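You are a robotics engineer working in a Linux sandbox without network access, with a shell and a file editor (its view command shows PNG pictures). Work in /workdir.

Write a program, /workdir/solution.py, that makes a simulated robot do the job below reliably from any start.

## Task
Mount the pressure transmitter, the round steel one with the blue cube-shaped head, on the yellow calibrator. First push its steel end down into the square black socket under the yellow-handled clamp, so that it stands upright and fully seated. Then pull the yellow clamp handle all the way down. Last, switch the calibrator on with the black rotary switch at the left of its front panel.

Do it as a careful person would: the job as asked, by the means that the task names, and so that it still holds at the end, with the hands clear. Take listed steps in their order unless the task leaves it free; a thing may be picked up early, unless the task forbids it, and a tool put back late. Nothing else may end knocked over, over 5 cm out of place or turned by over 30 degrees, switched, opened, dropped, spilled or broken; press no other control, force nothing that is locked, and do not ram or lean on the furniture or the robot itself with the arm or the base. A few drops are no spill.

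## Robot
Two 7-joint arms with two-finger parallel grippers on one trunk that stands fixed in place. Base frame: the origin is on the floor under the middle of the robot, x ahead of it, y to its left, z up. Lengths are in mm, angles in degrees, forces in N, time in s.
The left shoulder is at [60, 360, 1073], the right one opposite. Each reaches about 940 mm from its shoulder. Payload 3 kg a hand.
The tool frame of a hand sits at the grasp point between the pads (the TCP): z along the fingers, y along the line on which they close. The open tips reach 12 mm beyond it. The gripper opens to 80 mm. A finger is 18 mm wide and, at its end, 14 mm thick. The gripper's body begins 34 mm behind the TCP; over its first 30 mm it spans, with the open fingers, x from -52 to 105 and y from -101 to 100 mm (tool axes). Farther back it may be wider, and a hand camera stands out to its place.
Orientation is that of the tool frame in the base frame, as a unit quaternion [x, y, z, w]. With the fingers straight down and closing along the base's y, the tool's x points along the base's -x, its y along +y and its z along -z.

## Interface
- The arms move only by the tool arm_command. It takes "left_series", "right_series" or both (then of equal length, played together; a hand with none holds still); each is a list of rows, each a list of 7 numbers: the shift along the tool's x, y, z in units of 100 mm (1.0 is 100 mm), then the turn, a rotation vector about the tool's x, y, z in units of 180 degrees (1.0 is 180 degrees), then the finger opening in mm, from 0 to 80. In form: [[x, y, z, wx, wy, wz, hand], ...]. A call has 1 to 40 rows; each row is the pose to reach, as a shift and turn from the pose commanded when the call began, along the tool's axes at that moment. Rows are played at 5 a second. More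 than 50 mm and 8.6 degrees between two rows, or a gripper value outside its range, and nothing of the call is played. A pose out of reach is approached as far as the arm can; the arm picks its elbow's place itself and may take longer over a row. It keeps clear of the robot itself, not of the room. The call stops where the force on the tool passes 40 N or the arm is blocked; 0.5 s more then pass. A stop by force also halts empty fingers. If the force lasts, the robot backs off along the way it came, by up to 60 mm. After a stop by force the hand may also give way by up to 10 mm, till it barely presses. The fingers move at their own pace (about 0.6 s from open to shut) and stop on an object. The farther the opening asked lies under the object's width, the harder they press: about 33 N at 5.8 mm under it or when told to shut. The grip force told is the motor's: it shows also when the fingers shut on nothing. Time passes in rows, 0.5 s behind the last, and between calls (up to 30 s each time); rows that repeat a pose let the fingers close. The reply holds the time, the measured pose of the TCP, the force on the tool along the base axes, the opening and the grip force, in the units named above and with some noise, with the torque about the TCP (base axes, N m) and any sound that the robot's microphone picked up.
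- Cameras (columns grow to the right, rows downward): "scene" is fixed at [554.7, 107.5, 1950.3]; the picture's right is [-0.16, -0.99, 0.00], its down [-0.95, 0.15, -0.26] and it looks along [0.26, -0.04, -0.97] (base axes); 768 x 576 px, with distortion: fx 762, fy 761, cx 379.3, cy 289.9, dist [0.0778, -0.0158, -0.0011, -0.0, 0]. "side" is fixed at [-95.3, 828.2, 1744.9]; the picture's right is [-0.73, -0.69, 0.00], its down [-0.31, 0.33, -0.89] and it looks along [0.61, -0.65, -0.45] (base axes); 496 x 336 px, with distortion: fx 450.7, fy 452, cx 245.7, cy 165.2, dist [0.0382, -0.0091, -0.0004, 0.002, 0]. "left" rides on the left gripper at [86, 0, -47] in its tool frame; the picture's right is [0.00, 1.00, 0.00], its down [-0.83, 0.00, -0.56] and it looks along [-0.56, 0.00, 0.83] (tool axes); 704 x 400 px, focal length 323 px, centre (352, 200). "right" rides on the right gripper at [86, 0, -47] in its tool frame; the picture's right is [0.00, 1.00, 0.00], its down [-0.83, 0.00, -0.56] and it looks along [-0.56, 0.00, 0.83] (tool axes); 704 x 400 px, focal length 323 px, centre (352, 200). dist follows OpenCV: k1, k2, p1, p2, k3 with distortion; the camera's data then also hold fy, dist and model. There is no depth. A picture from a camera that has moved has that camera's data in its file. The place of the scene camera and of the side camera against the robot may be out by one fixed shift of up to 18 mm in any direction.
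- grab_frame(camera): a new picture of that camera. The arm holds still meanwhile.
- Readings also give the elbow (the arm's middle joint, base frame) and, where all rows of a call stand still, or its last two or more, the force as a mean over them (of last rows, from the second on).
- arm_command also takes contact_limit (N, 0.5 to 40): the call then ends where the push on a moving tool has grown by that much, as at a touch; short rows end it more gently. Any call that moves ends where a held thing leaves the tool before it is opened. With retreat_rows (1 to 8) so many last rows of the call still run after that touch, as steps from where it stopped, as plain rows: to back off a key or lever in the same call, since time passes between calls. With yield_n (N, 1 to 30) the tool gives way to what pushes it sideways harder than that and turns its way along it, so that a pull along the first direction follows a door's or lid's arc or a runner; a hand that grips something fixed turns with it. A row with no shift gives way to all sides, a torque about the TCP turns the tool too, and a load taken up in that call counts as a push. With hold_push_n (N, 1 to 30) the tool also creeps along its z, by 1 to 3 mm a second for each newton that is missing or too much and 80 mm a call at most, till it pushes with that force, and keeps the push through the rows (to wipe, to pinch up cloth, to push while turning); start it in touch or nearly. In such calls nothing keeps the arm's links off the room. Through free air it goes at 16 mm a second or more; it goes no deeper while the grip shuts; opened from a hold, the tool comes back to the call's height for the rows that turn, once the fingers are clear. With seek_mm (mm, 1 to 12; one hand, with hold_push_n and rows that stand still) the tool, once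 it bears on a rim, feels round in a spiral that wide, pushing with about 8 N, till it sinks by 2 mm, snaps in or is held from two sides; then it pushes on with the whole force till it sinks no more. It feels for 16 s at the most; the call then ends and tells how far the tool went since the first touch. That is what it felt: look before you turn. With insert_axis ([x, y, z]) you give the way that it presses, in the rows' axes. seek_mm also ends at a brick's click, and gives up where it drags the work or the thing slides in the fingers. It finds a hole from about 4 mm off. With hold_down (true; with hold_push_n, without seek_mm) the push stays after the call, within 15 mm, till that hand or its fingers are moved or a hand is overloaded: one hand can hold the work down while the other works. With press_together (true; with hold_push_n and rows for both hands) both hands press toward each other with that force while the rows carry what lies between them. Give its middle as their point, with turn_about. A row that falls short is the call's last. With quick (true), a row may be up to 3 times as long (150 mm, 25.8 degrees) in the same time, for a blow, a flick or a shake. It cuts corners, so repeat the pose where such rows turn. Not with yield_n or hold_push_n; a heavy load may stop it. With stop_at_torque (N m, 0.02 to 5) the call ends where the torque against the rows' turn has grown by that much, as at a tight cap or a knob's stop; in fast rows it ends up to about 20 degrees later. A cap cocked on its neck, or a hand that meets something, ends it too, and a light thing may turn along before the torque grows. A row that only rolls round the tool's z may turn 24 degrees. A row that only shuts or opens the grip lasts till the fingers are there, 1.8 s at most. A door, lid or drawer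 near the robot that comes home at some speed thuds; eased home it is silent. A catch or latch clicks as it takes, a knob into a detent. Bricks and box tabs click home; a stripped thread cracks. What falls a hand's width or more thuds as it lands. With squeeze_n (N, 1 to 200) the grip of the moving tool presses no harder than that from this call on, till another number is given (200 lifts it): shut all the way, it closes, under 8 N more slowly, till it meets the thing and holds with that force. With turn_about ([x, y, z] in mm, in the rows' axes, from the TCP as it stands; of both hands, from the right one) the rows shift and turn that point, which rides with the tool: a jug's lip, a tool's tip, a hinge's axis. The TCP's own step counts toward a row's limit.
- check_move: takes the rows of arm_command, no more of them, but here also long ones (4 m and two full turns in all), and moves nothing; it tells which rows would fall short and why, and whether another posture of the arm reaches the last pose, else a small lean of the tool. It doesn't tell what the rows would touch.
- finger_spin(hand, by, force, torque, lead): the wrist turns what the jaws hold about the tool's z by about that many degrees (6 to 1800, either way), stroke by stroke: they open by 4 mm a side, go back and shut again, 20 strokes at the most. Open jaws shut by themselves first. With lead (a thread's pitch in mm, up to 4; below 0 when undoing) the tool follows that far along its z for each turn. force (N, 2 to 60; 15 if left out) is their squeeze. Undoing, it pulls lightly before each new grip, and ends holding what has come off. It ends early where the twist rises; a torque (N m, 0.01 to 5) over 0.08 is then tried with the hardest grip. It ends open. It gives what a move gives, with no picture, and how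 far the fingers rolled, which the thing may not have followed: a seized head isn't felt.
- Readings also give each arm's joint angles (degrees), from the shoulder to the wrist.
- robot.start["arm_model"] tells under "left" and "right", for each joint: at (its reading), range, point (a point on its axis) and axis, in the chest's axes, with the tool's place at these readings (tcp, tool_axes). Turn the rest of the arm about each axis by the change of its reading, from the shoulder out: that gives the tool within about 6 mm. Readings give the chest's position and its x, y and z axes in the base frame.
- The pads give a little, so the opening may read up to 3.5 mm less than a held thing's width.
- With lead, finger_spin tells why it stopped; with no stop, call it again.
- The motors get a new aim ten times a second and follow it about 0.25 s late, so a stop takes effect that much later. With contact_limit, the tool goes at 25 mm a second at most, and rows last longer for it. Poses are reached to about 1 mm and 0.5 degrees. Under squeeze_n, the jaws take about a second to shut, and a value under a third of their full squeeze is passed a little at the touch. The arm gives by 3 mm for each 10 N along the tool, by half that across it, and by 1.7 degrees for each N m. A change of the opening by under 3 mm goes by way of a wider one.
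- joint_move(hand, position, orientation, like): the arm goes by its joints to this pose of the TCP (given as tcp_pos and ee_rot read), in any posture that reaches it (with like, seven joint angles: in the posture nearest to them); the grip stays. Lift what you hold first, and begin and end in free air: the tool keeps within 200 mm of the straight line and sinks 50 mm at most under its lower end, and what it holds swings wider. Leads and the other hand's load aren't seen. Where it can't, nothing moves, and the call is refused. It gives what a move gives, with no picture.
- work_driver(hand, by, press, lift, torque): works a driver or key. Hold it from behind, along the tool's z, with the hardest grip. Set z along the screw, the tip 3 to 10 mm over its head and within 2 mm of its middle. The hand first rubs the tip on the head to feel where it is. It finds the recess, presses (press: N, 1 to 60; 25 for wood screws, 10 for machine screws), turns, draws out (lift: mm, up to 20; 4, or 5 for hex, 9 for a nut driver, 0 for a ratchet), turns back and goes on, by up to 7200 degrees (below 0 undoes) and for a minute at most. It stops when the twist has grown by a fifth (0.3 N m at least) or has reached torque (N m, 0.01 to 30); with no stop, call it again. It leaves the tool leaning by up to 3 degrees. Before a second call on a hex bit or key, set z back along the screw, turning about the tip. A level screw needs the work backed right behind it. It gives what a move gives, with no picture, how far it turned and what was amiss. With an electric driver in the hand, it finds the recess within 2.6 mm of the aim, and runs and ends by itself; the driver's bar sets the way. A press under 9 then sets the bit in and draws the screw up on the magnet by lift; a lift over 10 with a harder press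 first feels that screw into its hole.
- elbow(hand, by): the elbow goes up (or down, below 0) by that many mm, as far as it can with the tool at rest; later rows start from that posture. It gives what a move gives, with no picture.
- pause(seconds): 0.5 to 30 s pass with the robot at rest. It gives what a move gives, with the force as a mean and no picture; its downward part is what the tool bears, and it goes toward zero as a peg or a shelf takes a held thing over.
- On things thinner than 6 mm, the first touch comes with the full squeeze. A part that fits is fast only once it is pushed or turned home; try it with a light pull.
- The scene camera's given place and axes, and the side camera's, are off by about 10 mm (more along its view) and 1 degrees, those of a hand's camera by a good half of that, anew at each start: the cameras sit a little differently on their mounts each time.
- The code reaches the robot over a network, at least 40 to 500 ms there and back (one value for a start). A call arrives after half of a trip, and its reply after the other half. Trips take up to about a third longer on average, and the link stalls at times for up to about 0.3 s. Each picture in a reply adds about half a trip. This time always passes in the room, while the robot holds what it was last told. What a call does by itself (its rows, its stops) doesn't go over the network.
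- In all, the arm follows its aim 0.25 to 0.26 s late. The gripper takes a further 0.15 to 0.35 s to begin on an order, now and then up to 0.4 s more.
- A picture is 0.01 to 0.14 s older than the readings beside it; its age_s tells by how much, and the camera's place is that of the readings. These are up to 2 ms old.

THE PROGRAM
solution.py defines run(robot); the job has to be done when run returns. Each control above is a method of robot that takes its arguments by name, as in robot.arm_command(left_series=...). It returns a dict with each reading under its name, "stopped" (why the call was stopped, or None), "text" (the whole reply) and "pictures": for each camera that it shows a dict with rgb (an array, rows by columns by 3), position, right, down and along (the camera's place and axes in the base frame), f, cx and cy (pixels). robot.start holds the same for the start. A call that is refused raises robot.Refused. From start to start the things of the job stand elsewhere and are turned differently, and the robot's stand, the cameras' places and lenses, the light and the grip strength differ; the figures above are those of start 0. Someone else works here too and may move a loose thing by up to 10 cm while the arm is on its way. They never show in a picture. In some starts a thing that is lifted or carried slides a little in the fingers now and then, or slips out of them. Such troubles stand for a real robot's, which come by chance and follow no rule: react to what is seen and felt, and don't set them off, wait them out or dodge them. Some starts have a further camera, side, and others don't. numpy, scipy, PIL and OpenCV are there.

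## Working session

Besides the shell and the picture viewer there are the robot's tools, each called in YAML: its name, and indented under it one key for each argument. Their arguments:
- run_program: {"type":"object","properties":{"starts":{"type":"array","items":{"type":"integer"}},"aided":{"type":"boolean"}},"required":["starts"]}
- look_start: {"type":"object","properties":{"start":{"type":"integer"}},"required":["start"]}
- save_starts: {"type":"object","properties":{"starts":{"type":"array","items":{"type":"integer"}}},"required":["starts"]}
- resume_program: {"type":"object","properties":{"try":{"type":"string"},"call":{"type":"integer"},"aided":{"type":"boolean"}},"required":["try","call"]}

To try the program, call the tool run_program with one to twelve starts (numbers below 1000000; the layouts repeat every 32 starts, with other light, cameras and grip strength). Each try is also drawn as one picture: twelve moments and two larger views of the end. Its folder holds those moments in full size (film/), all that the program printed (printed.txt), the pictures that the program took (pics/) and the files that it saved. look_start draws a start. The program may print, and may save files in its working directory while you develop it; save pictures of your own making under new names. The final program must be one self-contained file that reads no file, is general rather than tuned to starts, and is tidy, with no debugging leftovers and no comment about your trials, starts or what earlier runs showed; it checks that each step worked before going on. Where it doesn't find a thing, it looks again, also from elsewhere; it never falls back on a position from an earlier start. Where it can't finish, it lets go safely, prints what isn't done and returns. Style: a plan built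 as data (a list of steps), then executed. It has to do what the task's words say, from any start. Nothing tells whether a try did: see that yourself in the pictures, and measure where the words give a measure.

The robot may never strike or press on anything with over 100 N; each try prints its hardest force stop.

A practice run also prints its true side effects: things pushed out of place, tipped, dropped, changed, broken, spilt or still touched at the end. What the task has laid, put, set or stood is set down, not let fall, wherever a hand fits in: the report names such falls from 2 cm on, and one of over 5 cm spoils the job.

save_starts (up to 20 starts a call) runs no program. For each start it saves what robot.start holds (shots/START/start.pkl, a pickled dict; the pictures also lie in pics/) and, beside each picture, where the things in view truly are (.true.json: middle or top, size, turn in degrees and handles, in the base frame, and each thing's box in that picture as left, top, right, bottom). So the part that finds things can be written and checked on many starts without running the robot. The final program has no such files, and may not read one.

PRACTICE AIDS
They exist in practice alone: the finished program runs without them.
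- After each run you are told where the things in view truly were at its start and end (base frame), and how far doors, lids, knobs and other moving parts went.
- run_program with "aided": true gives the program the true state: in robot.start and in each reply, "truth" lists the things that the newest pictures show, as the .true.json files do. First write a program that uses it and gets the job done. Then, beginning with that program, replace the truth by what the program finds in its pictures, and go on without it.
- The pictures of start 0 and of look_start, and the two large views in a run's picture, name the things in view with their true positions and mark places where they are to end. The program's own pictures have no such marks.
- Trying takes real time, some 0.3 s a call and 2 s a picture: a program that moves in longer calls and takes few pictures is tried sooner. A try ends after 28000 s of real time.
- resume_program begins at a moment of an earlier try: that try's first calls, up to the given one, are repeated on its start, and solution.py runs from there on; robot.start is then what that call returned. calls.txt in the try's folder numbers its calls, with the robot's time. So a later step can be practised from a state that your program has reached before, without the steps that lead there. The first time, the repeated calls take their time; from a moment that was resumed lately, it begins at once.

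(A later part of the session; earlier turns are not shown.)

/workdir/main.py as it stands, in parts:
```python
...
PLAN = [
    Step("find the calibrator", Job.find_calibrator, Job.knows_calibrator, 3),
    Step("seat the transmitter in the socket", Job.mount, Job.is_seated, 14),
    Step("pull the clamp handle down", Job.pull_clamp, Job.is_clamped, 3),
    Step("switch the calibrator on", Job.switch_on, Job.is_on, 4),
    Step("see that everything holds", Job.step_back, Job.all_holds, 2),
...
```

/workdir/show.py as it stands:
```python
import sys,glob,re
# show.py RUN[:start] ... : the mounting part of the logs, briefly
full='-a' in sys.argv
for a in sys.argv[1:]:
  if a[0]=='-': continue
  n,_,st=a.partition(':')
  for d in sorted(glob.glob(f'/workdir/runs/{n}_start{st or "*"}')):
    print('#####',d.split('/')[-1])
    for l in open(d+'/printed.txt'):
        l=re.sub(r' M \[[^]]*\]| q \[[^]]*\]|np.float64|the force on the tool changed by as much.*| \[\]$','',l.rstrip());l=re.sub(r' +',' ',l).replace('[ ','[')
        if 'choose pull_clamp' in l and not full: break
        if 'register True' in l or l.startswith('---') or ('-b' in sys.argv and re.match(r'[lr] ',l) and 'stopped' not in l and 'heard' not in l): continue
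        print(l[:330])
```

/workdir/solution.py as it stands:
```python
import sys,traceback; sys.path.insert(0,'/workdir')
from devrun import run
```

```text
                                                                                                                                                                                                                                                                                                                                                                                                                                                                                                                                                                                                                                                                                                                                                                                                                                                                                                                                                                                                                                                                                                                                                                                                                                                                                                                                                                                                                                                                                                                                                                                                                                                                                                                                                                                                                                                                                                                                                                                                                                                                                                                                                                                                                                                                                                                               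                                                                                                                                                                                                                   .

start 837019: the program ran to its end; ended at 200 s after 107 calls; force stops 0; side effects: none; picture: runs/028_start837019/film.png
truly, at the start (base frame, mm): pressure transmitter middle [773.0, -392.0, 898.0], turned -154.0 degrees; transmitter port top [750.0, -220.0, 862.0], turned -90.0 degrees; transmitter clamp middle [820.0, -220.0, 1100.0], turned to 85.0 degrees (shut 0.0, open 85.0); loop calibrator power switch middle [879.0, -145.0, 895.0], turned to -0.0 degrees (shut 0.0, open 70.0)
truly, at the end (base frame, mm): pressure transmitter middle [751.0, -220.0, 910.0], turned -165.0 degrees; transmitter port top [750.0, -220.0, 862.0], turned -90.0 degrees; transmitter clamp middle [723.0, -220.0, 1011.0], turned to 0.0 degrees (shut 0.0, open 85.0); loop calibrator power switch middle [879.0, -145.0, 895.0], turned to 70.0 degrees (shut 0.0, open 70.0)
truly, parts that move: transmitter clamp turns from 0 (shut) to 85 (open) degrees: 85 at the start, -0 to 85 on the way, 0 at the end; loop calibrator power switch turns from 0 (shut) to 70 (open) degrees: -0 at the start, -0 to 70 on the way, 70 at the end; transmitter clamp head slides from 0 (shut) to 9 (open) mm: -0 at the start, -0 to 4.2 on the way, 4 at the end; loop pressure dial turns from 0 (shut) to 180 (open) degrees: -0 at the start, -0 to -0 on the way, -0 at the end; logger read button slides from 0 (shut) to 4 (open) mm: -0 at the start, -0 to -0 on the way, -0 at the end; register clamp head slides from 0 (shut) to 9 (open) mm: -0 at the start, -0 to -0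 on the way, -0 at the end; register clamp turns from 0 (shut) to 85 (open) degrees: 85 at the start, 85 to 85 on the way, 85 at the end; register run button slides from 0 (shut) to 4 (open) mm: -0 at the start, -0 to -0 on the way, -0 at the end
s seated and clamped, and the calibrator is on.
                                                                                                                                                                                                                                                                                                                                                                                                                                                                                                                                                                                                                                                                                                                                                                                                                                                                                                                                                                                                                                                                                                                                                                                                                                                                                                                                                                                                                                                                                                                                                                                                                                                                                                                                                                                                                                                                                                                                                                                                                                                                                                                                                                                         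                                                                                                                                                                                                                                                                                                                                                         .

start 727173: the program ran to its end; ended at 210 s after 108 calls; force stops 0; side effects: none; picture: runs/028_start727173/film.png
truly, at the start (base frame, mm): pressure transmitter middle [766.0, 8.0, 898.0], turned -77.0 degrees; transmitter port top [800.0, -70.0, 862.0], turned -90.0 degrees; transmitter clamp middle [870.0, -70.0, 1100.0], turned to 85.0 degrees (shut 0.0, open 85.0); loop calibrator power switch middle [929.0, 5.0, 895.0], turned to -0.0 degrees (shut 0.0, open 70.0)
truly, at the end (base frame, mm): pressure transmitter middle [800.0, -69.0, 910.0], turned -90.0 degrees; transmitter port top [800.0, -70.0, 862.0], turned -90.0 degrees; transmitter clamp middle [773.0, -70.0, 1011.0], turned to 0.0 degrees (shut 0.0, open 85.0); loop calibrator power switch middle [929.0, 5.0, 895.0], turned to 70.0 degrees (shut 0.0, open 70.0)
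truly, parts that move: transmitter clamp turns from 0 (shut) to 85 (open) degrees: 85 at the start, -0 to 85 on the way, 0 at the end; loop calibrator power switch turns from 0 (shut) to 70 (open) degrees: -0 at the start, -0 to 70 on the way, 70 at the end; transmitter clamp head slides from 0 (shut) to 9 (open) mm: -0 at the start, -0 to 4 on the way, 4 at the end; loop pressure dial turns from 0 (shut) to 180 (open) degrees: -0 at the start, -0 to -0 on the way, -0 at the end; logger read button slides from 0 (shut) to 4 (open) mm: -0 at the start, -0 to -0 on the way, -0 at the end; register clamp head slides from 0 (shut) to 9 (open) mm: -0 at the start, -0 to -0 on the way, -0 at the end; register clamp turns from 0 (shut) to 85 (open) degrees: 85 at the start, 85 to 85 on the way, 85 at the end; register run button slides from 0 (shut) to 4 (open) mm: -0 at the start, -0 to -0 on the way, -0 at the end
s seated and clamped, and the calibrator is on.
                                                                                                                                                                                                                                                                                                                                                                                                                                                                                                                                                                                                                                                                                                                                                                                                                                                                                                                                                                                                                                                                                                                                                                                                                                                                                                                                                                                                                                                                                    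                                                                                                                                                                                                                                                                                                                                                                                                                                                                                                                                                                                                                                                                                                                                                                                                                                                                                                                                                                                                                                                              .
```

```bash
cd /workdir && python show.py 028:379164 -b | cut -c1-260 | head -90; grep -c . runs/028_start*/printed.txt; grep -h "^seat\|^pull\|^switch\|^see\|^take\|^find" runs/028_start*/printed.txt
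```

```text
##### 028_start379164
find_rig scene True
 [5] search [-129.4 -29.4 0.3] tilt 0.1 yaw 71 | true centre [-130.4 -29.4 48.3] tilt 0 yaw 71 ERR [1. 0. -0.]
 [7] search [-129.4 -29.3 0.5] tilt 0.1 yaw 71 | true centre [-130.1 -29.5 48. ] tilt 0 yaw 71 ERR [0.7 0.3 0.6]
 [7] clutter [[-169, 194, -121, 290, 60], [-161, 338, -113, 410, 95], [-101, -430, -61, -358, 72], [103, -438, 199, -398, 100], [-169, 194, -137, 266, 100], [-161, 338, -121, 410, 100], [-97, -414, -65, -358, 100], [103, -430, 199, -406, 100]]
 choose plan_transfer ('left', (30.9), 18.0, 3.3)
 [8] follow [-129.4 -28.3 0.7] tilt 0.0 yaw 72 | true centre [-130. -29.5 47.8] tilt 0 yaw 71 ERR [0.6 1.2 1. ]
 [9] follow [-129.6 -28.9 1.2] tilt 0.1 yaw 71 | true centre [-130. -29.4 47.4] tilt 0 yaw 71 ERR [0.4 0.6 1.8]
 [10] held [-128.8 -30. 46.6] tilt 0.4 yaw 71 | true centre [-128.9 -30.3 92.5] tilt 0 yaw 71 ERR [0.4 0.5 2.2]
l send2<deliver t 66.1 p [-48.2 -11.5 132. ] F [-0.5 -0.4 -0.3] w 0.1 31.7 ['stopped in row 7 (left hand): the held thing left the tool; the commanded pose is now the measured one']
seat the transmitter in the socket: the transmitter has slipped out of the fingers
 [14] search [-80.7 9.5 19.4] tilt 88.9 yaw 52 | true centre [-117.8 38.7 18.8] tilt 90 yaw 141 ERR [-0.5 0.7 1.5]
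 [16] search [-80.8 9.2 19.6] tilt 89.4 yaw 51 | true centre [-117.9 38.6 18.8] tilt 90 yaw 141 ERR [-0.4 0.6 1.3]
 [16] clutter [[-169, 194, -121, 290, 60], [-153, 338, -113, 410, 82], [-101, -430, -61, -358, 80], [95, -438, 199, -398, 100], [-169, 194, -137, 274, 100], [-153, 338, -121, 410, 100], [-97, -406, -65, -358, 100], [95, -430, 199, -406, 100]]
 choose plan_transfer None
 choose plan_transfer ('left', (-5.0), 17.1, 40.5)
 [17] register False left rig err [0.8 0.3 0.2] -0.03
 [17] follow [-81.4 9.1 19.9] tilt 90.2 yaw 51 | true centre [-117.9 38.6 18.8] tilt 90 yaw 141 ERR [-1. 0.4 0.9]
 [18] register False left rig err [0.8 0.3 0.2] -0.03
 [18] follow [-81.2 9.1 20. ] tilt 90.2 yaw 51 | true centre [-117.9 38.6 18.8] tilt 90 yaw 141 ERR [-0.9 0.4 1. ]
 [19] register False left rig err [0.8 0.3 0.2] -0.03
 [19] held [-83.3 9.1 67.7] tilt 90.8 yaw 51 | true centre [-118.9 36.6 65.8] tilt 91 yaw 175 ERR [-2. 2.4 1.1]
 [20] register False left rig err [0.8 0.3 0.2] -0.03
 [20] held [-111.8 -75.3 68.2] tilt 91.8 yaw 61 | true centre [-151.8 -53.4 65.8] tilt 92 yaw -176 ERR [-1.7 1.7 0.8]
l send2<press_down t 149.2 p [-178.6 -34. 30.7] F [0.4 -0.1 -1.8] w 35.3 39.6 ["stopped in row 7 (left hand): 
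 [21] register False left rig err [0.8 0.3 0.2] -0.03
 [21] held [-111.2 -75.3 22.8] tilt 91.7 yaw 61 | true centre [-150.8 -53.4 20.8] tilt 92 yaw -176 ERR [-2.2 1.5 0.6]
 [22] register False left rig err [0.8 0.3 0.2] -0.03
 [22] follow [-107.4 -73.5 19.1] tilt 89.8 yaw 60 | true centre [-147.8 -50.4 18.8] tilt 90 yaw 150 ERR [-1. 1.1 0.4]
 choose plan_transfer None
 choose plan_transfer ('left', (-1.8), 7.6, 32.2)
 [23] follow [-105.9 -74.7 18.5] tilt 90.3 yaw 59 | true centre [-147.7 -50.3 18.7] tilt 90 yaw 150 ERR [0.5 0.1 -0.4]
 [24] follow [-105.6 -74.6 19. ] tilt 89.9 yaw 59 | true centre [-147.7 -50.3 18.4] tilt 90 yaw 150 ERR [0.7 0.1 0.6]
 [25] held [-107.9 -72.7 69.3] tilt 89.9 yaw 60 | true centre [-149.6 -48.3 68.5] tilt 90 yaw 150 ERR [0.3 -0.4 0.8]
 [26] register False left rig err [0.7 0.2 0.5] -0.03
 [26] held [-101.6 -0.1 69.5] tilt 89.3 yaw 90 | true centre [-150.7 -0.2 69.5] tilt 90 yaw 97 ERR [1.1 0.1 0.6]
l send2<press_down t 201.1 p [-144.9 -2. 25.3] F [-0.9 -0.2 1.1] w 37.5 40.5 ["stopped in row 6 (left hand): 
 [27] register False left rig err [0.7 0.2 0.5] -0.03
 [27] held [-101.3 0. 19.6] tilt 89.1 yaw 90 | true centre [-149.7 -0.2 19.5] tilt 90 yaw -180 ERR [0.4 0.1 0.8]
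 [28] follow [-100.8 5.6 18.6] tilt 90.1 yaw 90 | true centre [-149.8 4.8 18.5] tilt 90 yaw -180 ERR [1. 1. 0.]
 choose plan_transfer None
 choose plan_transfer ('left', (-1.6), 10.2, 26.4)
 [29] register False left rig err [0.7 0.2 0.5] -0.03
 [29] follow [-101.1 4.9 18.2] tilt 90.4 yaw 90 | true centre [-149.7 4.8 18.5] tilt 90 yaw -180 ERR [0.7 0.4 -0.6]
 [30] register False left rig err [0.7 0.2 0.5] -0.03
 [30] follow [-101.5 4.9 18.7] tilt 91.1 yaw 89 | true centre [-149.7 4.8 18.5] tilt 90 yaw -180 ERR [0.2 0.5 -0.7]
 [31] held [-101. 2.9 71.7] tilt 90.2 yaw 90 | true centre [-148.6 2.7 71.4] tilt 90 yaw 125 ERR [-0.4 0.3 0.2]
 [32] register False left rig err [0.6 0.2 0.6] -0.03
 [32] held [-150.1 -4. 47.8] tilt 0.4 yaw 31 | true centre [-150.6 -4.3 93.4] tilt 0 yaw 30 ERR [0.3 0.1 2.4]
 [33] register False left rig err [0.6 0.2 0.6] -0.03
 [33] held [-149.3 -0.3 46.9] tilt 0.3 yaw 30 | true centre [-149.6 -0.3 92.4] tilt 1 yaw 29 ERR [0.4 0.3 2.5]
l send2<press_down t 254.4 p [-146.4 1.9 86.1] F [0.1 -0.2 -0.3] w 34.8 40.4 ["stopped in row 6 (left hand): 
 [34] register False left rig err [0.6 0.2 0.6] -0.03
 [34] held [-148.3 -0.3 1.5] tilt 0.4 yaw 29 | true centre [-148.6 -0.3 47.4] tilt 1 yaw 29 ERR [0.3 0.3 2.1]
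 [35] follow [-149.3 1. -0. ] tilt 0.0 yaw 29 | true centre [-148.5 -0.3 47.3] tilt 0 yaw 29 ERR [-0.9 1.3 0.7]
 choose plan_transfer ('left', (22.7), 14.3, 5.3)
 [36] follow [-147.2 1. 0.3] tilt 0.1 yaw 26 | true centre [-148.5 -0.2 47.3] tilt 0 yaw 29 ERR [1.4 1.2 1. ]
 [37] follow [-147.5 0.6 0.8] tilt 0.0 yaw 28 | true centre [-148.6 -0.3 47.4] tilt 0 yaw 29 ERR [1.1 0.8 1.4]
 [38] held [-148.9 1.2 47.8] tilt 0.7 yaw 46 | true centre [-149.7 0.8 93.5] tilt 0 yaw 44 ERR [0.2 0.2 2.4]
 [39] held [0.3 0.3 46.9] tilt 0.1 yaw 1 | true centre [-0.5 0.9 92.5] tilt 0 yaw 1 ERR [0.9 -0.6 2.4]
l send2<press_down t 304.2 p [0.6 -0.1 96.9] F [-0.5 -0.1 0.8] w 30.1 40.7 ["stopped in row 7 (left hand): 
 [40] held [1.4 0. 13.6] tilt 0.6 yaw -0 | true centre [0.6 0. 59.3] tilt 0 yaw 1 ERR [0.2 -0.2 2.3]
 [41] follow [1.9 0.7 12.6] tilt 0.1 yaw 1 | true centre [0.5 1. 59.4] tilt 0 yaw 1 ERR [1.5 -0.3 1.2]
runs/028_start12/printed.txt:82
runs/028_start13/printed.txt:119
runs/028_start271060/printed.txt:94
runs/028_start29/printed.txt:85
runs/028_start379164/printed.txt:180
runs/028_start444670/printed.txt:85
runs/028_start580854/printed.txt:112
runs/028_start656364/printed.txt:81
runs/028_start727173/printed.txt:87
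runs/028_start779017/printed.txt:107
runs/028_start781016/printed.txt:83
runs/028_start837019/printed.txt:94
find_rig scene True
find_rig scene True
find_rig scene True
find_rig scene True
find_rig scene True
seat the transmitter in the socket: the transmitter has slipped out of the fingers
find_rig scene True
find_rig scene True
seat the transmitter in the socket: the transmitter has slipped out of the fingers
find_rig scene True
find_rig scene True
find_rig scene True
seat the transmitter in the socket: the transmitter has slipped out of the fingers
find_rig scene True
find_rig scene True
```

View /workdir/runs/028_start379164/film.png

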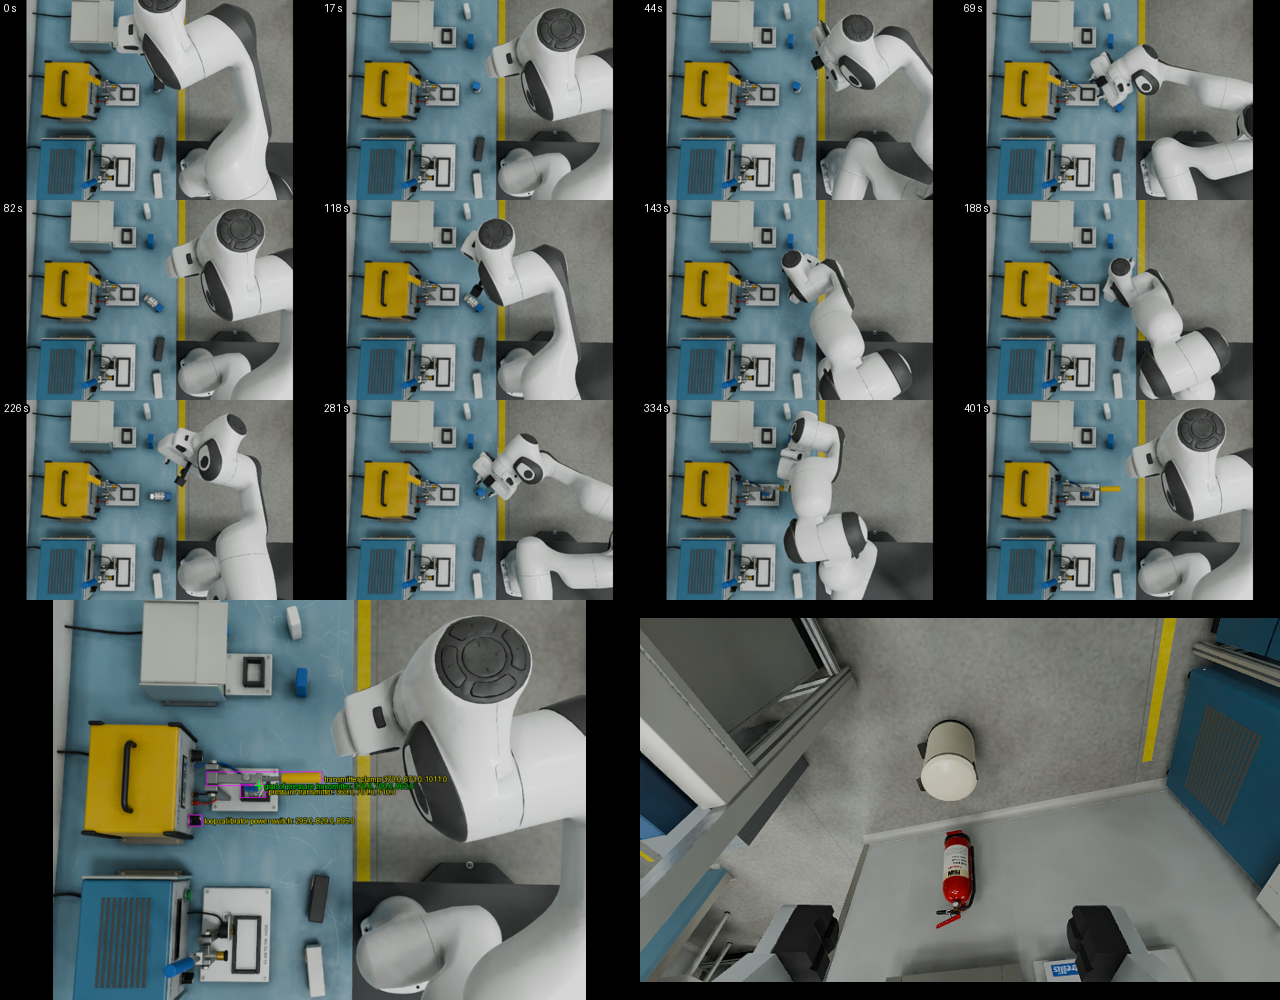

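```bash
cd /workdir && python -c "import build" && cp main.py solution.py && mkdir -p work/src_v2 && cp src/*.py work/src_v2/ && python -c "import solution; print(solution.PLAN[0].name)" && grep -n "open(\|pickle\|truth\|sys\.\|os\." solution.py
```

```text
find the calibrator
```

run_program:
  starts: [548654,370968,967846,583905,627943,321911,990192,630211,809066,378340]

```text
start 548654: the program ran to its end; ended at 190 s after 110 calls; force stops 0; side effects: none; picture: runs/029_start548654/film.png
truly, at the start (base frame, mm): pressure transmitter middle [661.0, 387.0, 898.0], turned -3.0 degrees; transmitter port top [757.0, 233.0, 862.0], turned -45.0 degrees; transmitter clamp middle [806.0, 283.0, 1100.0], turned to 85.0 degrees (shut 0.0, open 85.0); loop calibrator power switch middle [795.0, 377.0, 895.0], turned to -0.0 degrees (shut 0.0, open 70.0); register clamp middle [573.0, 530.0, 1050.0], turned to 85.0 degrees (shut 0.0, open 85.0); register clamp head middle [547.0, 504.0, 1020.0], slid to -0.0 (shut 0.0, open 9.0); coil test contact head middle [406.0, 703.0, 1062.0], slid to -0.0 (shut 0.0, open 9.0); coil test contact middle [430.0, 727.0, 1082.0], turned to 85.0 degrees (shut 0.0, open 85.0)
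truly, at the end (base frame, mm): pressure transmitter middle [757.0, 235.0, 910.0], turned -45.0 degrees; transmitter port top [757.0, 233.0, 862.0], turned -45.0 degrees; transmitter clamp middle [738.0, 214.0, 1011.0], turned to 0.0 degrees (shut 0.0, open 85.0); loop calibrator power switch middle [795.0, 377.0, 895.0], turned to 70.0 degrees (shut 0.0, open 70.0); register clamp middle [573.0, 530.0, 1050.0], turned to 85.0 degrees (shut 0.0, open 85.0); register clamp head middle [547.0, 504.0, 1020.0], slid to -0.0 (shut 0.0, open 9.0); coil test contact head middle [406.0, 703.0, 1062.0], slid to -0.0 (shut 0.0, open 9.0); coil test contact middle [430.0, 727.0, 1082.0], turned to 85.0 degrees (shut 0.0, open 85.0)
truly, parts that move: transmitter clamp turns from 0 (shut) to 85 (open) degrees: 85 at the start, -0 to 85 on the way, 0 at the end; loop calibrator power switch turns from 0 (shut) to 70 (open) degrees: -0 at the start, -0 to 70 on the way, 70 at the end; register clamp turns from 0 (shut) to 85 (open) degrees: 85 at the start, 85 to 85 on the way, 85 at the end; register clamp head slides from 0 (shut) to 9 (open) mm: -0 at the start, -0 to -0 on the way, -0 at the end; coil test contact head slides from 0 (shut) to 9 (open) mm: -0 at the start, -0 to -0 on the way, -0 at the end; coil test contact turns from 0 (shut) to 85 (open) degrees: 85 at the start, 85 to 85 on the way, 85 at the end; transmitter clamp head slides from 0 (shut) to 9 (open) mm: -0 at the start, -0 to 4 on the way, 4 at the end; register drive spindle slides from -1 (shut) to 17 (open) mm: 0 at the start, 0 to 0 on the way, 0 at the end
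Done: the transmitter is seated and clamped, and the calibrator is on.

start 370968: the program ran to its end; ended at 204 s after 116 calls; force stops 0; side effects: none; picture: runs/029_start370968/film.png
truly, at the start (base frame, mm): pressure transmitter middle [656.0, -279.0, 898.0], turned -6.0 degrees; transmitter port top [700.0, -370.0, 862.0], turned -90.0 degrees; transmitter clamp middle [770.0, -370.0, 1100.0], turned to 85.0 degrees (shut 0.0, open 85.0); loop calibrator power switch middle [829.0, -295.0, 895.0], turned to -0.0 degrees (shut 0.0, open 70.0)
truly, at the end (base frame, mm): pressure transmitter middle [702.0, -371.0, 910.0], turned -15.0 degrees; transmitter port top [700.0, -370.0, 862.0], turned -90.0 degrees; transmitter clamp middle [673.0, -370.0, 1011.0], turned to 0.0 degrees (shut 0.0, open 85.0); loop calibrator power switch middle [829.0, -295.0, 895.0], turned to 70.0 degrees (shut 0.0, open 70.0)
truly, parts that move: transmitter clamp turns from 0 (shut) to 85 (open) degrees: 85 at the start, -0 to 85 on the way, 0 at the end; loop calibrator power switch turns from 0 (shut) to 70 (open) degrees: -0 at the start, -0 to 70 on the way, 70 at the end; transmitter clamp head slides from 0 (shut) to 9 (open) mm: -0 at the start, -0 to 4 on the way, 4 at the end; loop pressure dial turns from 0 (shut) to 180 (open) degrees: -0 at the start, -0 to -0 on the way, -0 at the end; register clamp head slides from 0 (shut) to 9 (open) mm: -0 at the start, -0 to -0 on the way, -0 at the end; register clamp turns from 0 (shut) to 85 (open) degrees: 85 at the start, 85 to 85 on the way, 85 at the end; register drive spindle slides from -1 (shut) to 17 (open) mm: 0 at the start, 0 to 0 on the way, 0 at the end; register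 run button slides from 0 (shut) to 4 (open) mm: -0 at the start, -0 to -0 on the way, -0 at the end
Done: the transmitter is seated and clamped, and the calibrator is on.

start 967846: the program ran to its end; ended at 164 s after 96 calls; force stops 0; side effects: none; picture: runs/029_start967846/film.png
truly, at the start (base frame, mm): pressure transmitter middle [865.0, -16.0, 898.0], turned 43.0 degrees; transmitter port top [898.0, 92.0, 862.0], turned -45.0 degrees; transmitter clamp middle [947.0, 141.0, 1100.0], turned to 85.0 degrees (shut 0.0, open 85.0); loop calibrator power switch middle [936.0, 236.0, 895.0], turned to -0.0 degrees (shut 0.0, open 70.0); register clamp middle [714.0, 389.0, 1050.0], turned to 85.0 degrees (shut 0.0, open 85.0); register clamp head middle [688.0, 363.0, 1020.0], slid to -0.0 (shut 0.0, open 9.0); coil test contact head middle [548.0, 562.0, 1062.0], slid to -0.0 (shut 0.0, open 9.0)
truly, at the end (base frame, mm): pressure transmitter middle [899.0, 93.0, 910.0], turned 120.0 degrees; transmitter port top [898.0, 92.0, 862.0], turned -45.0 degrees; transmitter clamp middle [879.0, 73.0, 1011.0], turned to 0.0 degrees (shut 0.0, open 85.0); loop calibrator power switch middle [936.0, 236.0, 895.0], turned to 70.0 degrees (shut 0.0, open 70.0); coil test contact middle [572.0, 586.0, 1082.0], turned to 85.0 degrees (shut 0.0, open 85.0)
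truly, parts that move: transmitter clamp turns from 0 (shut) to 85 (open) degrees: 85 at the start, -0 to 85 on the way, 0 at the end; loop calibrator power switch turns from 0 (shut) to 70 (open) degrees: -0 at the start, -0 to 70 on the way, 70 at the end; register clamp turns from 0 (shut) to 85 (open) degrees: 85 at the start, 85 to 85 on the way, 85 at the end; register clamp head slides from 0 (shut) to 9 (open) mm: -0 at the start, -0 to -0 on the way, -0 at the end; coil test contact head slides from 0 (shut) to 9 (open) mm: -0 at the start, -0 to -0 on the way, -0 at the end; transmitter clamp head slides from 0 (shut) to 9 (open) mm: -0 at the start, -0 to 4 on the way, 3.9 at the end; register drive spindle slides from -1 (shut) to 17 (open) mm: 0 at the start, 0 to 0 on the way, 0 at the end; register run button slides from 0 (shut) to 4 (open) mm: -0 at the start, -0 to -0 on the way, -0 at the end
Done: the transmitter is seated and clamped, and the calibrator is on.

start 583905: the program ran to its end; ended at 306 s after 155 calls; force stops 0; side effects: none; picture: runs/029_start583905/film.png
truly, at the start (base frame, mm): pressure transmitter middle [699.0, 48.0, 898.0], turned -104.0 degrees; transmitter port top [898.0, 92.0, 862.0], turned -45.0 degrees; transmitter clamp middle [947.0, 141.0, 1100.0], turned to 85.0 degrees (shut 0.0, open 85.0); loop calibrator power switch middle [936.0, 236.0, 895.0], turned to -0.0 degrees (shut 0.0, open 70.0)
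truly, at the end (base frame, mm): pressure transmitter middle [898.0, 92.0, 910.0], turned 90.0 degrees; transmitter port top [898.0, 92.0, 862.0], turned -45.0 degrees; transmitter clamp middle [879.0, 73.0, 1011.0], turned to 0.0 degrees (shut 0.0, open 85.0); loop calibrator power switch middle [936.0, 236.0, 895.0], turned to 70.0 degrees (shut 0.0, open 70.0); coil test contact head middle [548.0, 562.0, 1062.0], slid to -0.0 (shut 0.0, open 9.0); coil test contact middle [572.0, 586.0, 1082.0], turned to 85.0 degrees (shut 0.0, open 85.0)
truly, parts that move: transmitter clamp turns from 0 (shut) to 85 (open) degrees: 85 at the start, 0 to 85 on the way, 0 at the end; loop calibrator power switch turns from 0 (shut) to 70 (open) degrees: -0 at the start, -0 to 70 on the way, 70 at the end; register clamp head slides from 0 (shut) to 9 (open) mm: -0 at the start, -0 to -0 on the way, -0 at the end; register clamp turns from 0 (shut) to 85 (open) degrees: 85 at the start, 85 to 85 on the way, 85 at the end; transmitter clamp head slides from 0 (shut) to 9 (open) mm: -0 at the start, -0 to 4 on the way, 4 at the end; register drive spindle slides from -1 (shut) to 17 (open) mm: 0 at the start, 0 to 0 on the way, 0 at the end; loop pressure dial turns from 0 (shut) to 180 (open) degrees: -0 at the start, -0 to -0 on the way, -0 at the end; register run button slides from 0 (shut) to 4 (open) mm: -0 at the start, -0 to -0 on the way, -0 at the end
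seat the transmitter in the socket: the transmitter has slipped out of the fingers
Done: the transmitter is seated and clamped, and the calibrator is on.

start 627943: the program ran to its end; ended at 187 s after 95 calls; force stops 0; side effects: none; picture: runs/029_start627943/film.png
truly, at the start (base frame, mm): pressure transmitter middle [838.0, 146.0, 898.0], turned -117.0 degrees; transmitter port top [792.0, 198.0, 862.0], turned -45.0 degrees; transmitter clamp middle [841.0, 247.0, 1100.0], turned to 85.0 degrees (shut 0.0, open 85.0); loop calibrator power switch middle [830.0, 342.0, 895.0], turned to -0.0 degrees (shut 0.0, open 70.0); register clamp middle [608.0, 495.0, 1050.0], turned to 85.0 degrees (shut 0.0, open 85.0); register clamp head middle [582.0, 469.0, 1020.0], slid to -0.0 (shut 0.0, open 9.0); transmitter clamp head middle [818.0, 223.0, 1070.0], slid to -0.0 (shut 0.0, open 9.0); coil test contact head middle [442.0, 668.0, 1062.0], slid to -0.0 (shut 0.0, open 9.0); coil test contact middle [466.0, 692.0, 1082.0], turned to 85.0 degrees (shut 0.0, open 85.0)
truly, at the end (base frame, mm): pressure transmitter middle [791.0, 197.0, 910.0], turned -133.0 degrees; transmitter port top [792.0, 198.0, 862.0], turned -45.0 degrees; transmitter clamp middle [773.0, 179.0, 1011.0], turned to 0.0 degrees (shut 0.0, open 85.0); loop calibrator power switch middle [830.0, 342.0, 895.0], turned to 70.0 degrees (shut 0.0, open 70.0); coil test contact head middle [442.0, 668.0, 1062.0], slid to -0.0 (shut 0.0, open 9.0); coil test contact middle [466.0, 692.0, 1082.0], turned to 85.0 degrees (shut 0.0, open 85.0); register clamp middle [608.0, 495.0, 1050.0], turned to 85.0 degrees (shut 0.0, open 85.0); register clamp head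 middle [582.0, 469.0, 1020.0], slid to -0.0 (shut 0.0, open 9.0)
truly, parts that move: transmitter clamp turns from 0 (shut) to 85 (open) degrees: 85 at the start, -0 to 85 on the way, 0 at the end; loop calibrator power switch turns from 0 (shut) to 70 (open) degrees: -0 at the start, -0 to 70 on the way, 70 at the end; register clamp turns from 0 (shut) to 85 (open) degrees: 85 at the start, 85 to 85 on the way, 85 at the end; register clamp head slides from 0 (shut) to 9 (open) mm: -0 at the start, -0 to -0 on the way, -0 at the end; transmitter clamp head slides from 0 (shut) to 9 (open) mm: -0 at the start, -0 to 4.2 on the way, 4 at the end; coil test contact head slides from 0 (shut) to 9 (open) mm: -0 at the start, -0 to -0 on the way, -0 at the end; coil test contact turns from 0 (shut) to 85 (open) degrees: 85 at the start, 85 to 85 on the way, 85 at the end; loop pressure dial turns from 0 (shut) to 180 (open) degrees: -0 at the start, -0 to -0 on the way, -0 at the end
Done: the transmitter is seated and clamped, and the calibrator is on.

start 321911: the program ran to its end; ended at 258 s after 117 calls; force stops 0; side effects: none; picture: runs/029_start321911/film.png
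truly, at the start (base frame, mm): pressure transmitter middle [523.0, 199.0, 898.0], turned 162.0 degrees; transmitter port top [757.0, 233.0, 862.0], turned -45.0 degrees; transmitter clamp middle [806.0, 283.0, 1100.0], turned to 85.0 degrees (shut 0.0, open 85.0); loop calibrator power switch middle [795.0, 377.0, 895.0], turned to -0.0 degrees (shut 0.0, open 70.0); register clamp middle [573.0, 530.0, 1050.0], turned to 85.0 degrees (shut 0.0, open 85.0); register clamp head middle [547.0, 504.0, 1020.0], slid to -0.0 (shut 0.0, open 9.0); coil test contact head middle [406.0, 703.0, 1062.0], slid to -0.0 (shut 0.0, open 9.0); coil test contact middle [430.0, 727.0, 1082.0], turned to 85.0 degrees (shut 0.0, open 85.0)
truly, at the end (base frame, mm): pressure transmitter middle [757.0, 234.0, 910.0], turned 134.0 degrees; transmitter port top [757.0, 233.0, 862.0], turned -45.0 degrees; transmitter clamp middle [738.0, 214.0, 1011.0], turned to 0.0 degrees (shut 0.0, open 85.0); loop calibrator power switch middle [795.0, 377.0, 895.0], turned to 70.0 degrees (shut 0.0, open 70.0); register clamp middle [573.0, 530.0, 1050.0], turned to 85.0 degrees (shut 0.0, open 85.0); register clamp head middle [547.0, 504.0, 1020.0], slid to -0.0 (shut 0.0, open 9.0)
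truly, parts that move: transmitter clamp turns from 0 (shut) to 85 (open) degrees: 85 at the start, -0 to 85 on the way, 0 at the end; loop calibrator power switch turns from 0 (shut) to 70 (open) degrees: -0 at the start, -0 to 70 on the way, 70 at the end; register clamp turns from 0 (shut) to 85 (open) degrees: 85 at the start, 85 to 85 on the way, 85 at the end; register clamp head slides from 0 (shut) to 9 (open) mm: -0 at the start, -0 to -0 on the way, -0 at the end; coil test contact head slides from 0 (shut) to 9 (open) mm: -0 at the start, -0 to -0 on the way, -0 at the end; coil test contact turns from 0 (shut) to 85 (open) degrees: 85 at the start, 85 to 85 on the way, 85 at the end; transmitter clamp head slides from 0 (shut) to 9 (open) mm: -0 at the start, -0 to 4 on the way, 4 at the end; loop pressure dial turns from 0 (shut) to 180 (open) degrees: -0 at the start, -0 to -0 on the way, -0 at the end
seat the transmitter in the socket: the transmitter is no longer as it was
seat the transmitter in the socket: the transmitter is no longer as it was
seat the transmitter in the socket: the transmitter is no longer as it was
seat the transmitter in the socket: the transmitter is no longer as it was
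Done: the transmitter is seated and clamped, and the calibrator is on.

start 990192: the program ran to its end; ended at 162 s after 94 calls; force stops 0; side effects: none; picture: runs/029_start990192/film.png
truly, at the start (base frame, mm): pressure transmitter middle [890.0, -23.0, 898.0], turned 129.0 degrees; transmitter port top [898.0, 92.0, 862.0], turned -45.0 degrees; transmitter clamp middle [947.0, 141.0, 1100.0], turned to 85.0 degrees (shut 0.0, open 85.0); loop calibrator power switch middle [936.0, 236.0, 895.0], turned to -0.0 degrees (shut 0.0, open 70.0); register clamp middle [714.0, 389.0, 1050.0], turned to 85.0 degrees (shut 0.0, open 85.0); register clamp head middle [688.0, 363.0, 1020.0], slid to -0.0 (shut 0.0, open 9.0); coil test contact head middle [548.0, 562.0, 1062.0], slid to -0.0 (shut 0.0, open 9.0); coil test contact middle [572.0, 586.0, 1082.0], turned to 85.0 degrees (shut 0.0, open 85.0)
truly, at the end (base frame, mm): pressure transmitter middle [898.0, 93.0, 910.0], turned -151.0 degrees; transmitter port top [898.0, 92.0, 862.0], turned -45.0 degrees; transmitter clamp middle [879.0, 73.0, 1011.0], turned to 0.0 degrees (shut 0.0, open 85.0); loop calibrator power switch middle [936.0, 236.0, 895.0], turned to 70.0 degrees (shut 0.0, open 70.0); coil test contact middle [572.0, 586.0, 1082.0], turned to 85.0 degrees (shut 0.0, open 85.0)
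truly, parts that move: transmitter clamp turns from 0 (shut) to 85 (open) degrees: 85 at the start, -0 to 85 on the way, 0 at the end; loop calibrator power switch turns from 0 (shut) to 70 (open) degrees: -0 at the start, -0 to 70 on the way, 70 at the end; register clamp turns from 0 (shut) to 85 (open) degrees: 85 at the start, 85 to 85 on the way, 85 at the end; register clamp head slides from 0 (shut) to 9 (open) mm: -0 at the start, -0 to -0 on the way, -0 at the end; coil test contact head slides from 0 (shut) to 9 (open) mm: -0 at the start, -0 to -0 on the way, -0 at the end; coil test contact turns from 0 (shut) to 85 (open) degrees: 85 at the start, 85 to 85 on the way, 85 at the end; transmitter clamp head slides from 0 (shut) to 9 (open) mm: -0 at the start, -0 to 4 on the way, 3.9 at the end; register drive spindle slides from -1 (shut) to 17 (open) mm: 0 at the start, 0 to 0 on the way, 0 at the end
Done: the transmitter is seated and clamped, and the calibrator is on.

start 630211: the program ran to its end; ended at 200 s after 105 calls; force stops 0; side effects: none; picture: runs/029_start630211/film.png
truly, at the start (base frame, mm): pressure transmitter middle [595.0, 109.0, 898.0], turned -133.0 degrees; transmitter port top [792.0, 198.0, 862.0], turned -45.0 degrees; transmitter clamp middle [841.0, 247.0, 1100.0], turned to 85.0 degrees (shut 0.0, open 85.0); loop calibrator power switch middle [830.0, 342.0, 895.0], turned to -0.0 degrees (shut 0.0, open 70.0); register clamp middle [608.0, 495.0, 1050.0], turned to 85.0 degrees (shut 0.0, open 85.0); register clamp head middle [582.0, 469.0, 1020.0], slid to -0.0 (shut 0.0, open 9.0)
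truly, at the end (base frame, mm): pressure transmitter middle [793.0, 198.0, 910.0], turned -60.0 degrees; transmitter port top [792.0, 198.0, 862.0], turned -45.0 degrees; transmitter clamp middle [773.0, 179.0, 1011.0], turned to 0.0 degrees (shut 0.0, open 85.0); loop calibrator power switch middle [830.0, 342.0, 895.0], turned to 70.0 degrees (shut 0.0, open 70.0); register clamp middle [608.0, 495.0, 1050.0], turned to 85.0 degrees (shut 0.0, open 85.0); register clamp head middle [582.0, 469.0, 1020.0], slid to -0.0 (shut 0.0, open 9.0)
truly, parts that move: transmitter clamp turns from 0 (shut) to 85 (open) degrees: 85 at the start, -0 to 85 on the way, 0 at the end; loop calibrator power switch turns from 0 (shut) to 70 (open) degrees: -0 at the start, -0 to 70 on the way, 70 at the end; register clamp turns from 0 (shut) to 85 (open) degrees: 85 at the start, 85 to 85 on the way, 85 at the end; register clamp head slides from 0 (shut) to 9 (open) mm: -0 at the start, -0 to -0 on the way, -0 at the end; transmitter clamp head slides from 0 (shut) to 9 (open) mm: -0 at the start, -0 to 4 on the way, 4 at the end; loop pressure dial turns from 0 (shut) to 180 (open) degrees: -0 at the start, -0 to -0 on the way, -0 at the end; register drive spindle slides from -1 (shut) to 17 (open) mm: 0 at the start, 0 to 0 on the way, 0 at the end; register run button slides from 0 (shut) to 4 (open) mm: -0 at the start, -0 to -0 on the way, -0 at the end
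Done: the transmitter is seated and clamped, and the calibrator is on.

start 809066: the program ran to its end; ended at 180 s after 104 calls; force stops 0; side effects: none; picture: runs/029_start809066/film.png
truly, at the start (base frame, mm): pressure transmitter middle [611.0, 230.0, 898.0], turned -119.0 degrees; transmitter port top [757.0, 233.0, 862.0], turned -45.0 degrees; transmitter clamp middle [806.0, 283.0, 1100.0], turned to 85.0 degrees (shut 0.0, open 85.0); loop calibrator power switch middle [795.0, 377.0, 895.0], turned to -0.0 degrees (shut 0.0, open 70.0)
truly, at the end (base frame, mm): pressure transmitter middle [756.0, 233.0, 910.0], turned -135.0 degrees; transmitter port top [757.0, 233.0, 862.0], turned -45.0 degrees; transmitter clamp middle [738.0, 214.0, 1011.0], turned to 0.0 degrees (shut 0.0, open 85.0); loop calibrator power switch middle [795.0, 377.0, 895.0], turned to 69.9 degrees (shut 0.0, open 70.0); register clamp middle [573.0, 530.0, 1050.0], turned to 85.0 degrees (shut 0.0, open 85.0); register clamp head middle [547.0, 504.0, 1020.0], slid to -0.0 (shut 0.0, open 9.0); coil test contact head middle [406.0, 703.0, 1062.0], slid to -0.0 (shut 0.0, open 9.0); coil test contact middle [430.0, 727.0, 1082.0], turned to 85.0 degrees (shut 0.0, open 85.0)
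truly, parts that move: transmitter clamp turns from 0 (shut) to 85 (open) degrees: 85 at the start, -0 to 85 on the way, 0 at the end; loop calibrator power switch turns from 0 (shut) to 70 (open) degrees: -0 at the start, -0 to 69.9 on the way, 69.9 at the end; transmitter clamp head slides from 0 (shut) to 9 (open) mm: -0 at the start, -0 to 4 on the way, 4 at the end; register clamp turns from 0 (shut) to 85 (open) degrees: 85 at the start, 85 to 85 on the way, 85 at the end; register clamp head slides from 0 (shut) to 9 (open) mm: -0 at the start, -0 to -0 on the way, -0 at the end; loop pressure dial turns from 0 (shut) to 180 (open) degrees: -0 at the start, -0 to -0 on the way, -0 at the end; register run button slides from 0 (shut) to 4 (open) mm: -0 at the start, -0 to -0 on the way, -0 at the end; register drive spindle slides from -1 (shut) to 17 (open) mm: 0 at the start, 0 to 0 on the way, 0 at the end
Done: the transmitter is seated and clamped, and the calibrator is on.

start 378340: the program ran to its end; ended at 211 s after 117 calls; force stops 0; side effects: none; picture: runs/029_start378340/film.png
truly, at the start (base frame, mm): pressure transmitter middle [469.0, 233.0, 898.0], turned 135.0 degrees; transmitter port top [757.0, 233.0, 862.0], turned -45.0 degrees; transmitter clamp middle [806.0, 283.0, 1100.0], turned to 85.0 degrees (shut 0.0, open 85.0); loop calibrator power switch middle [795.0, 377.0, 895.0], turned to -0.0 degrees (shut 0.0, open 70.0); register clamp middle [573.0, 530.0, 1050.0], turned to 85.0 degrees (shut 0.0, open 85.0); register clamp head middle [547.0, 504.0, 1020.0], slid to -0.0 (shut 0.0, open 9.0); coil test contact middle [430.0, 727.0, 1082.0], turned to 85.0 degrees (shut 0.0, open 85.0); coil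 test contact head middle [406.0, 703.0, 1062.0], slid to -0.0 (shut 0.0, open 9.0); transmitter clamp head middle [782.0, 259.0, 1070.0], slid to -0.0 (shut 0.0, open 9.0)
truly, at the end (base frame, mm): pressure transmitter middle [757.0, 234.0, 910.0], turned 136.0 degrees; transmitter port top [757.0, 233.0, 862.0], turned -45.0 degrees; transmitter clamp middle [738.0, 214.0, 1011.0], turned to 0.0 degrees (shut 0.0, open 85.0); loop calibrator power switch middle [795.0, 377.0, 895.0], turned to 70.0 degrees (shut 0.0, open 70.0); register clamp middle [573.0, 530.0, 1050.0], turned to 85.0 degrees (shut 0.0, open 85.0); register clamp head middle [547.0, 504.0, 1020.0], slid to -0.0 (shut 0.0, open 9.0); coil test contact head middle [406.0, 703.0, 1062.0], slid to -0.0 (shut 0.0, open 9.0); coil test contact middle [430.0, 727.0, 1082.0], turned to 85.0 degrees (shut 0.0, open 85.0)
truly, parts that move: transmitter clamp turns from 0 (shut) to 85 (open) degrees: 85 at the start, -0 to 85 on the way, 0 at the end; loop calibrator power switch turns from 0 (shut) to 70 (open) degrees: -0 at the start, -0 to 70 on the way, 70 at the end; register clamp turns from 0 (shut) to 85 (open) degrees: 85 at the start, 85 to 85 on the way, 85 at the end; register clamp head slides from 0 (shut) to 9 (open) mm: -0 at the start, -0 to -0 on the way, -0 at the end; coil test contact turns from 0 (shut) to 85 (open) degrees: 85 at the start, 85 to 85 on the way, 85 at the end; coil test contact head slides from 0 (shut) to 9 (open) mm: -0 at the start, -0 to -0 on the way, -0 at the end; transmitter clamp head slides from 0 (shut) to 9 (open) mm: -0 at the start, -0 to 4 on the way, 4 at the end; loop pressure dial turns from 0 (shut) to 180 (open) degrees: -0 at the start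, -0 to -0 on the way, -0 at the end
Done: the transmitter is seated and clamped, and the calibrator is on.
```

```bash
cd /workdir && cat runs/029_start321911/calls.txt | cut -c1-200 | head -75; ls runs/029_start321911/pics | grep png; cat work/pic.py mont.py
```

```text
1 0.2 s grab_frame
2 3.8 s joint_move
3 5.4 s joint_move
4 8.0 s joint_move
5 8.3 s grab_frame
6 11.4 s joint_move
7 11.7 s grab_frame
8 13.6 s joint_move
9 15.0 s joint_move
10 15.2 s grab_frame
11 17.5 s joint_move
12 19.9 s joint_move
13 20.2 s grab_frame
14 23.9 s joint_move
15 24.2 s grab_frame
16 33.0 s joint_move
17 33.2 s grab_frame
18 35.7 s joint_move
19 37.8 s joint_move
20 38.0 s grab_frame
21 47.3 s joint_move
22 49.3 s joint_move
23 51.0 s joint_move
24 52.9 s joint_move
25 54.7 s joint_move
26 56.7 s arm_command
27 57.0 s grab_frame
28 60.4 s arm_command
29 60.7 s grab_frame
30 67.8 s arm_command
31 73.4 s joint_move
32 73.7 s grab_frame
33 80.6 s arm_command
34 85.8 s joint_move
35 86.0 s grab_frame
36 89.4 s arm_command
37 89.7 s grab_frame
38 96.7 s arm_command
39 101.9 s joint_move
40 102.2 s grab_frame
41 109.0 s arm_command
42 117.1 s joint_move
43 117.3 s grab_frame
44 120.8 s arm_command
45 121.1 s grab_frame
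46 124.3 s arm_command
47 126.5 s arm_command
48 129.3 s arm_command
49 129.5 s grab_frame
50 141.7 s arm_command
51 141.9 s grab_frame
52 143.7 s arm_command
53 144.0 s grab_frame
54 147.3 s arm_command
55 149.4 s arm_command
56 149.7 s grab_frame
57 152.0 s arm_command
58 154.0 s arm_command
59 154.3 s grab_frame
60 157.5 s joint_move
61 159.2 s joint_move
62 161.1 s joint_move
63 162.8 s joint_move
64 164.5 s joint_move
65 166.1 s joint_move
66 167.9 s arm_command
67 168.2 s grab_frame
68 173.3 s arm_command
69 175.2 s arm_command
70 182.1 s arm_command
71 188.5 s arm_command
72 190.8 s arm_command
73 192.8 s arm_command
74 195.2 s arm_command
75 195.4 s grab_frame
000_left.png
000_right.png
000_scene.png
000_side.png
001_scene.png
006_left.png
009_left.png
012_scene.png
015_left.png
018_left.png
021_left.png
024_left.png
034_left.png
037_left.png
042_left.png
047_left.png
049_left.png
054_left.png
059_left.png
061_left.png
066_left.png
069_left.png
071_left.png
075_left.png
078_left.png
088_left.png
098_left.png
107_left.png
110_left.png
135_left.png
140_left.png
141_left.png
142_left.png
143_left.png
from data import *
# pic.py RUN:START:k,k,k ...
ims=[]
for a in sys.argv[2:]:
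    run,st,ks=a.split(':');name,n,L,F=next(logs(run,st))
    for k in map(int,ks.split(',')):
        e=L[k];im=e[3]['pictures'][e[1]]['rgb'][...,::-1].copy()
        im=cv2.rotate(im,cv2.ROTATE_180) if e[1] in('left','right') else cv2.resize(im,None,fx=400/im.shape[0],fy=400/im.shape[0],interpolation=cv2.INTER_AREA)
        cv2.putText(im,f'{n}:{k} {e[0]}',(2,14),0,.5,(0,0,255),1);ims.append(im)
grid(ims,'/workdir/work/a.png',int(sys.argv[1]))
import pickle,numpy as np,cv2,sys
def mont(ids,cam,out,cols=3,scale=0.8):
    ims=[]
    for i in ids:
        s=pickle.load(open(f'shots/{i}/start.pkl','rb'))
        im=s['pictures'][cam]['rgb'][:,:,::-1].copy()
        im=cv2.resize(im,None,fx=scale,fy=scale,interpolation=cv2.INTER_AREA)
        cv2.putText(im,str(i),(5,25),0,0.9,(0,0,255),2)
        ims.append(im)
    while len(ims)%cols: ims.append(ims[0]*0)
    cv2.imwrite(out,np.vstack([np.hstack(ims[r:r+cols]) for r in range(0,len(ims),cols)]))
mont(range(0,12),'scene','work/m0.png',4,0.65)
mont(range(12,24),'scene','work/m1.png',4,0.65)
mont(range(24,32),'scene','work/m2.png',4,0.65)
```

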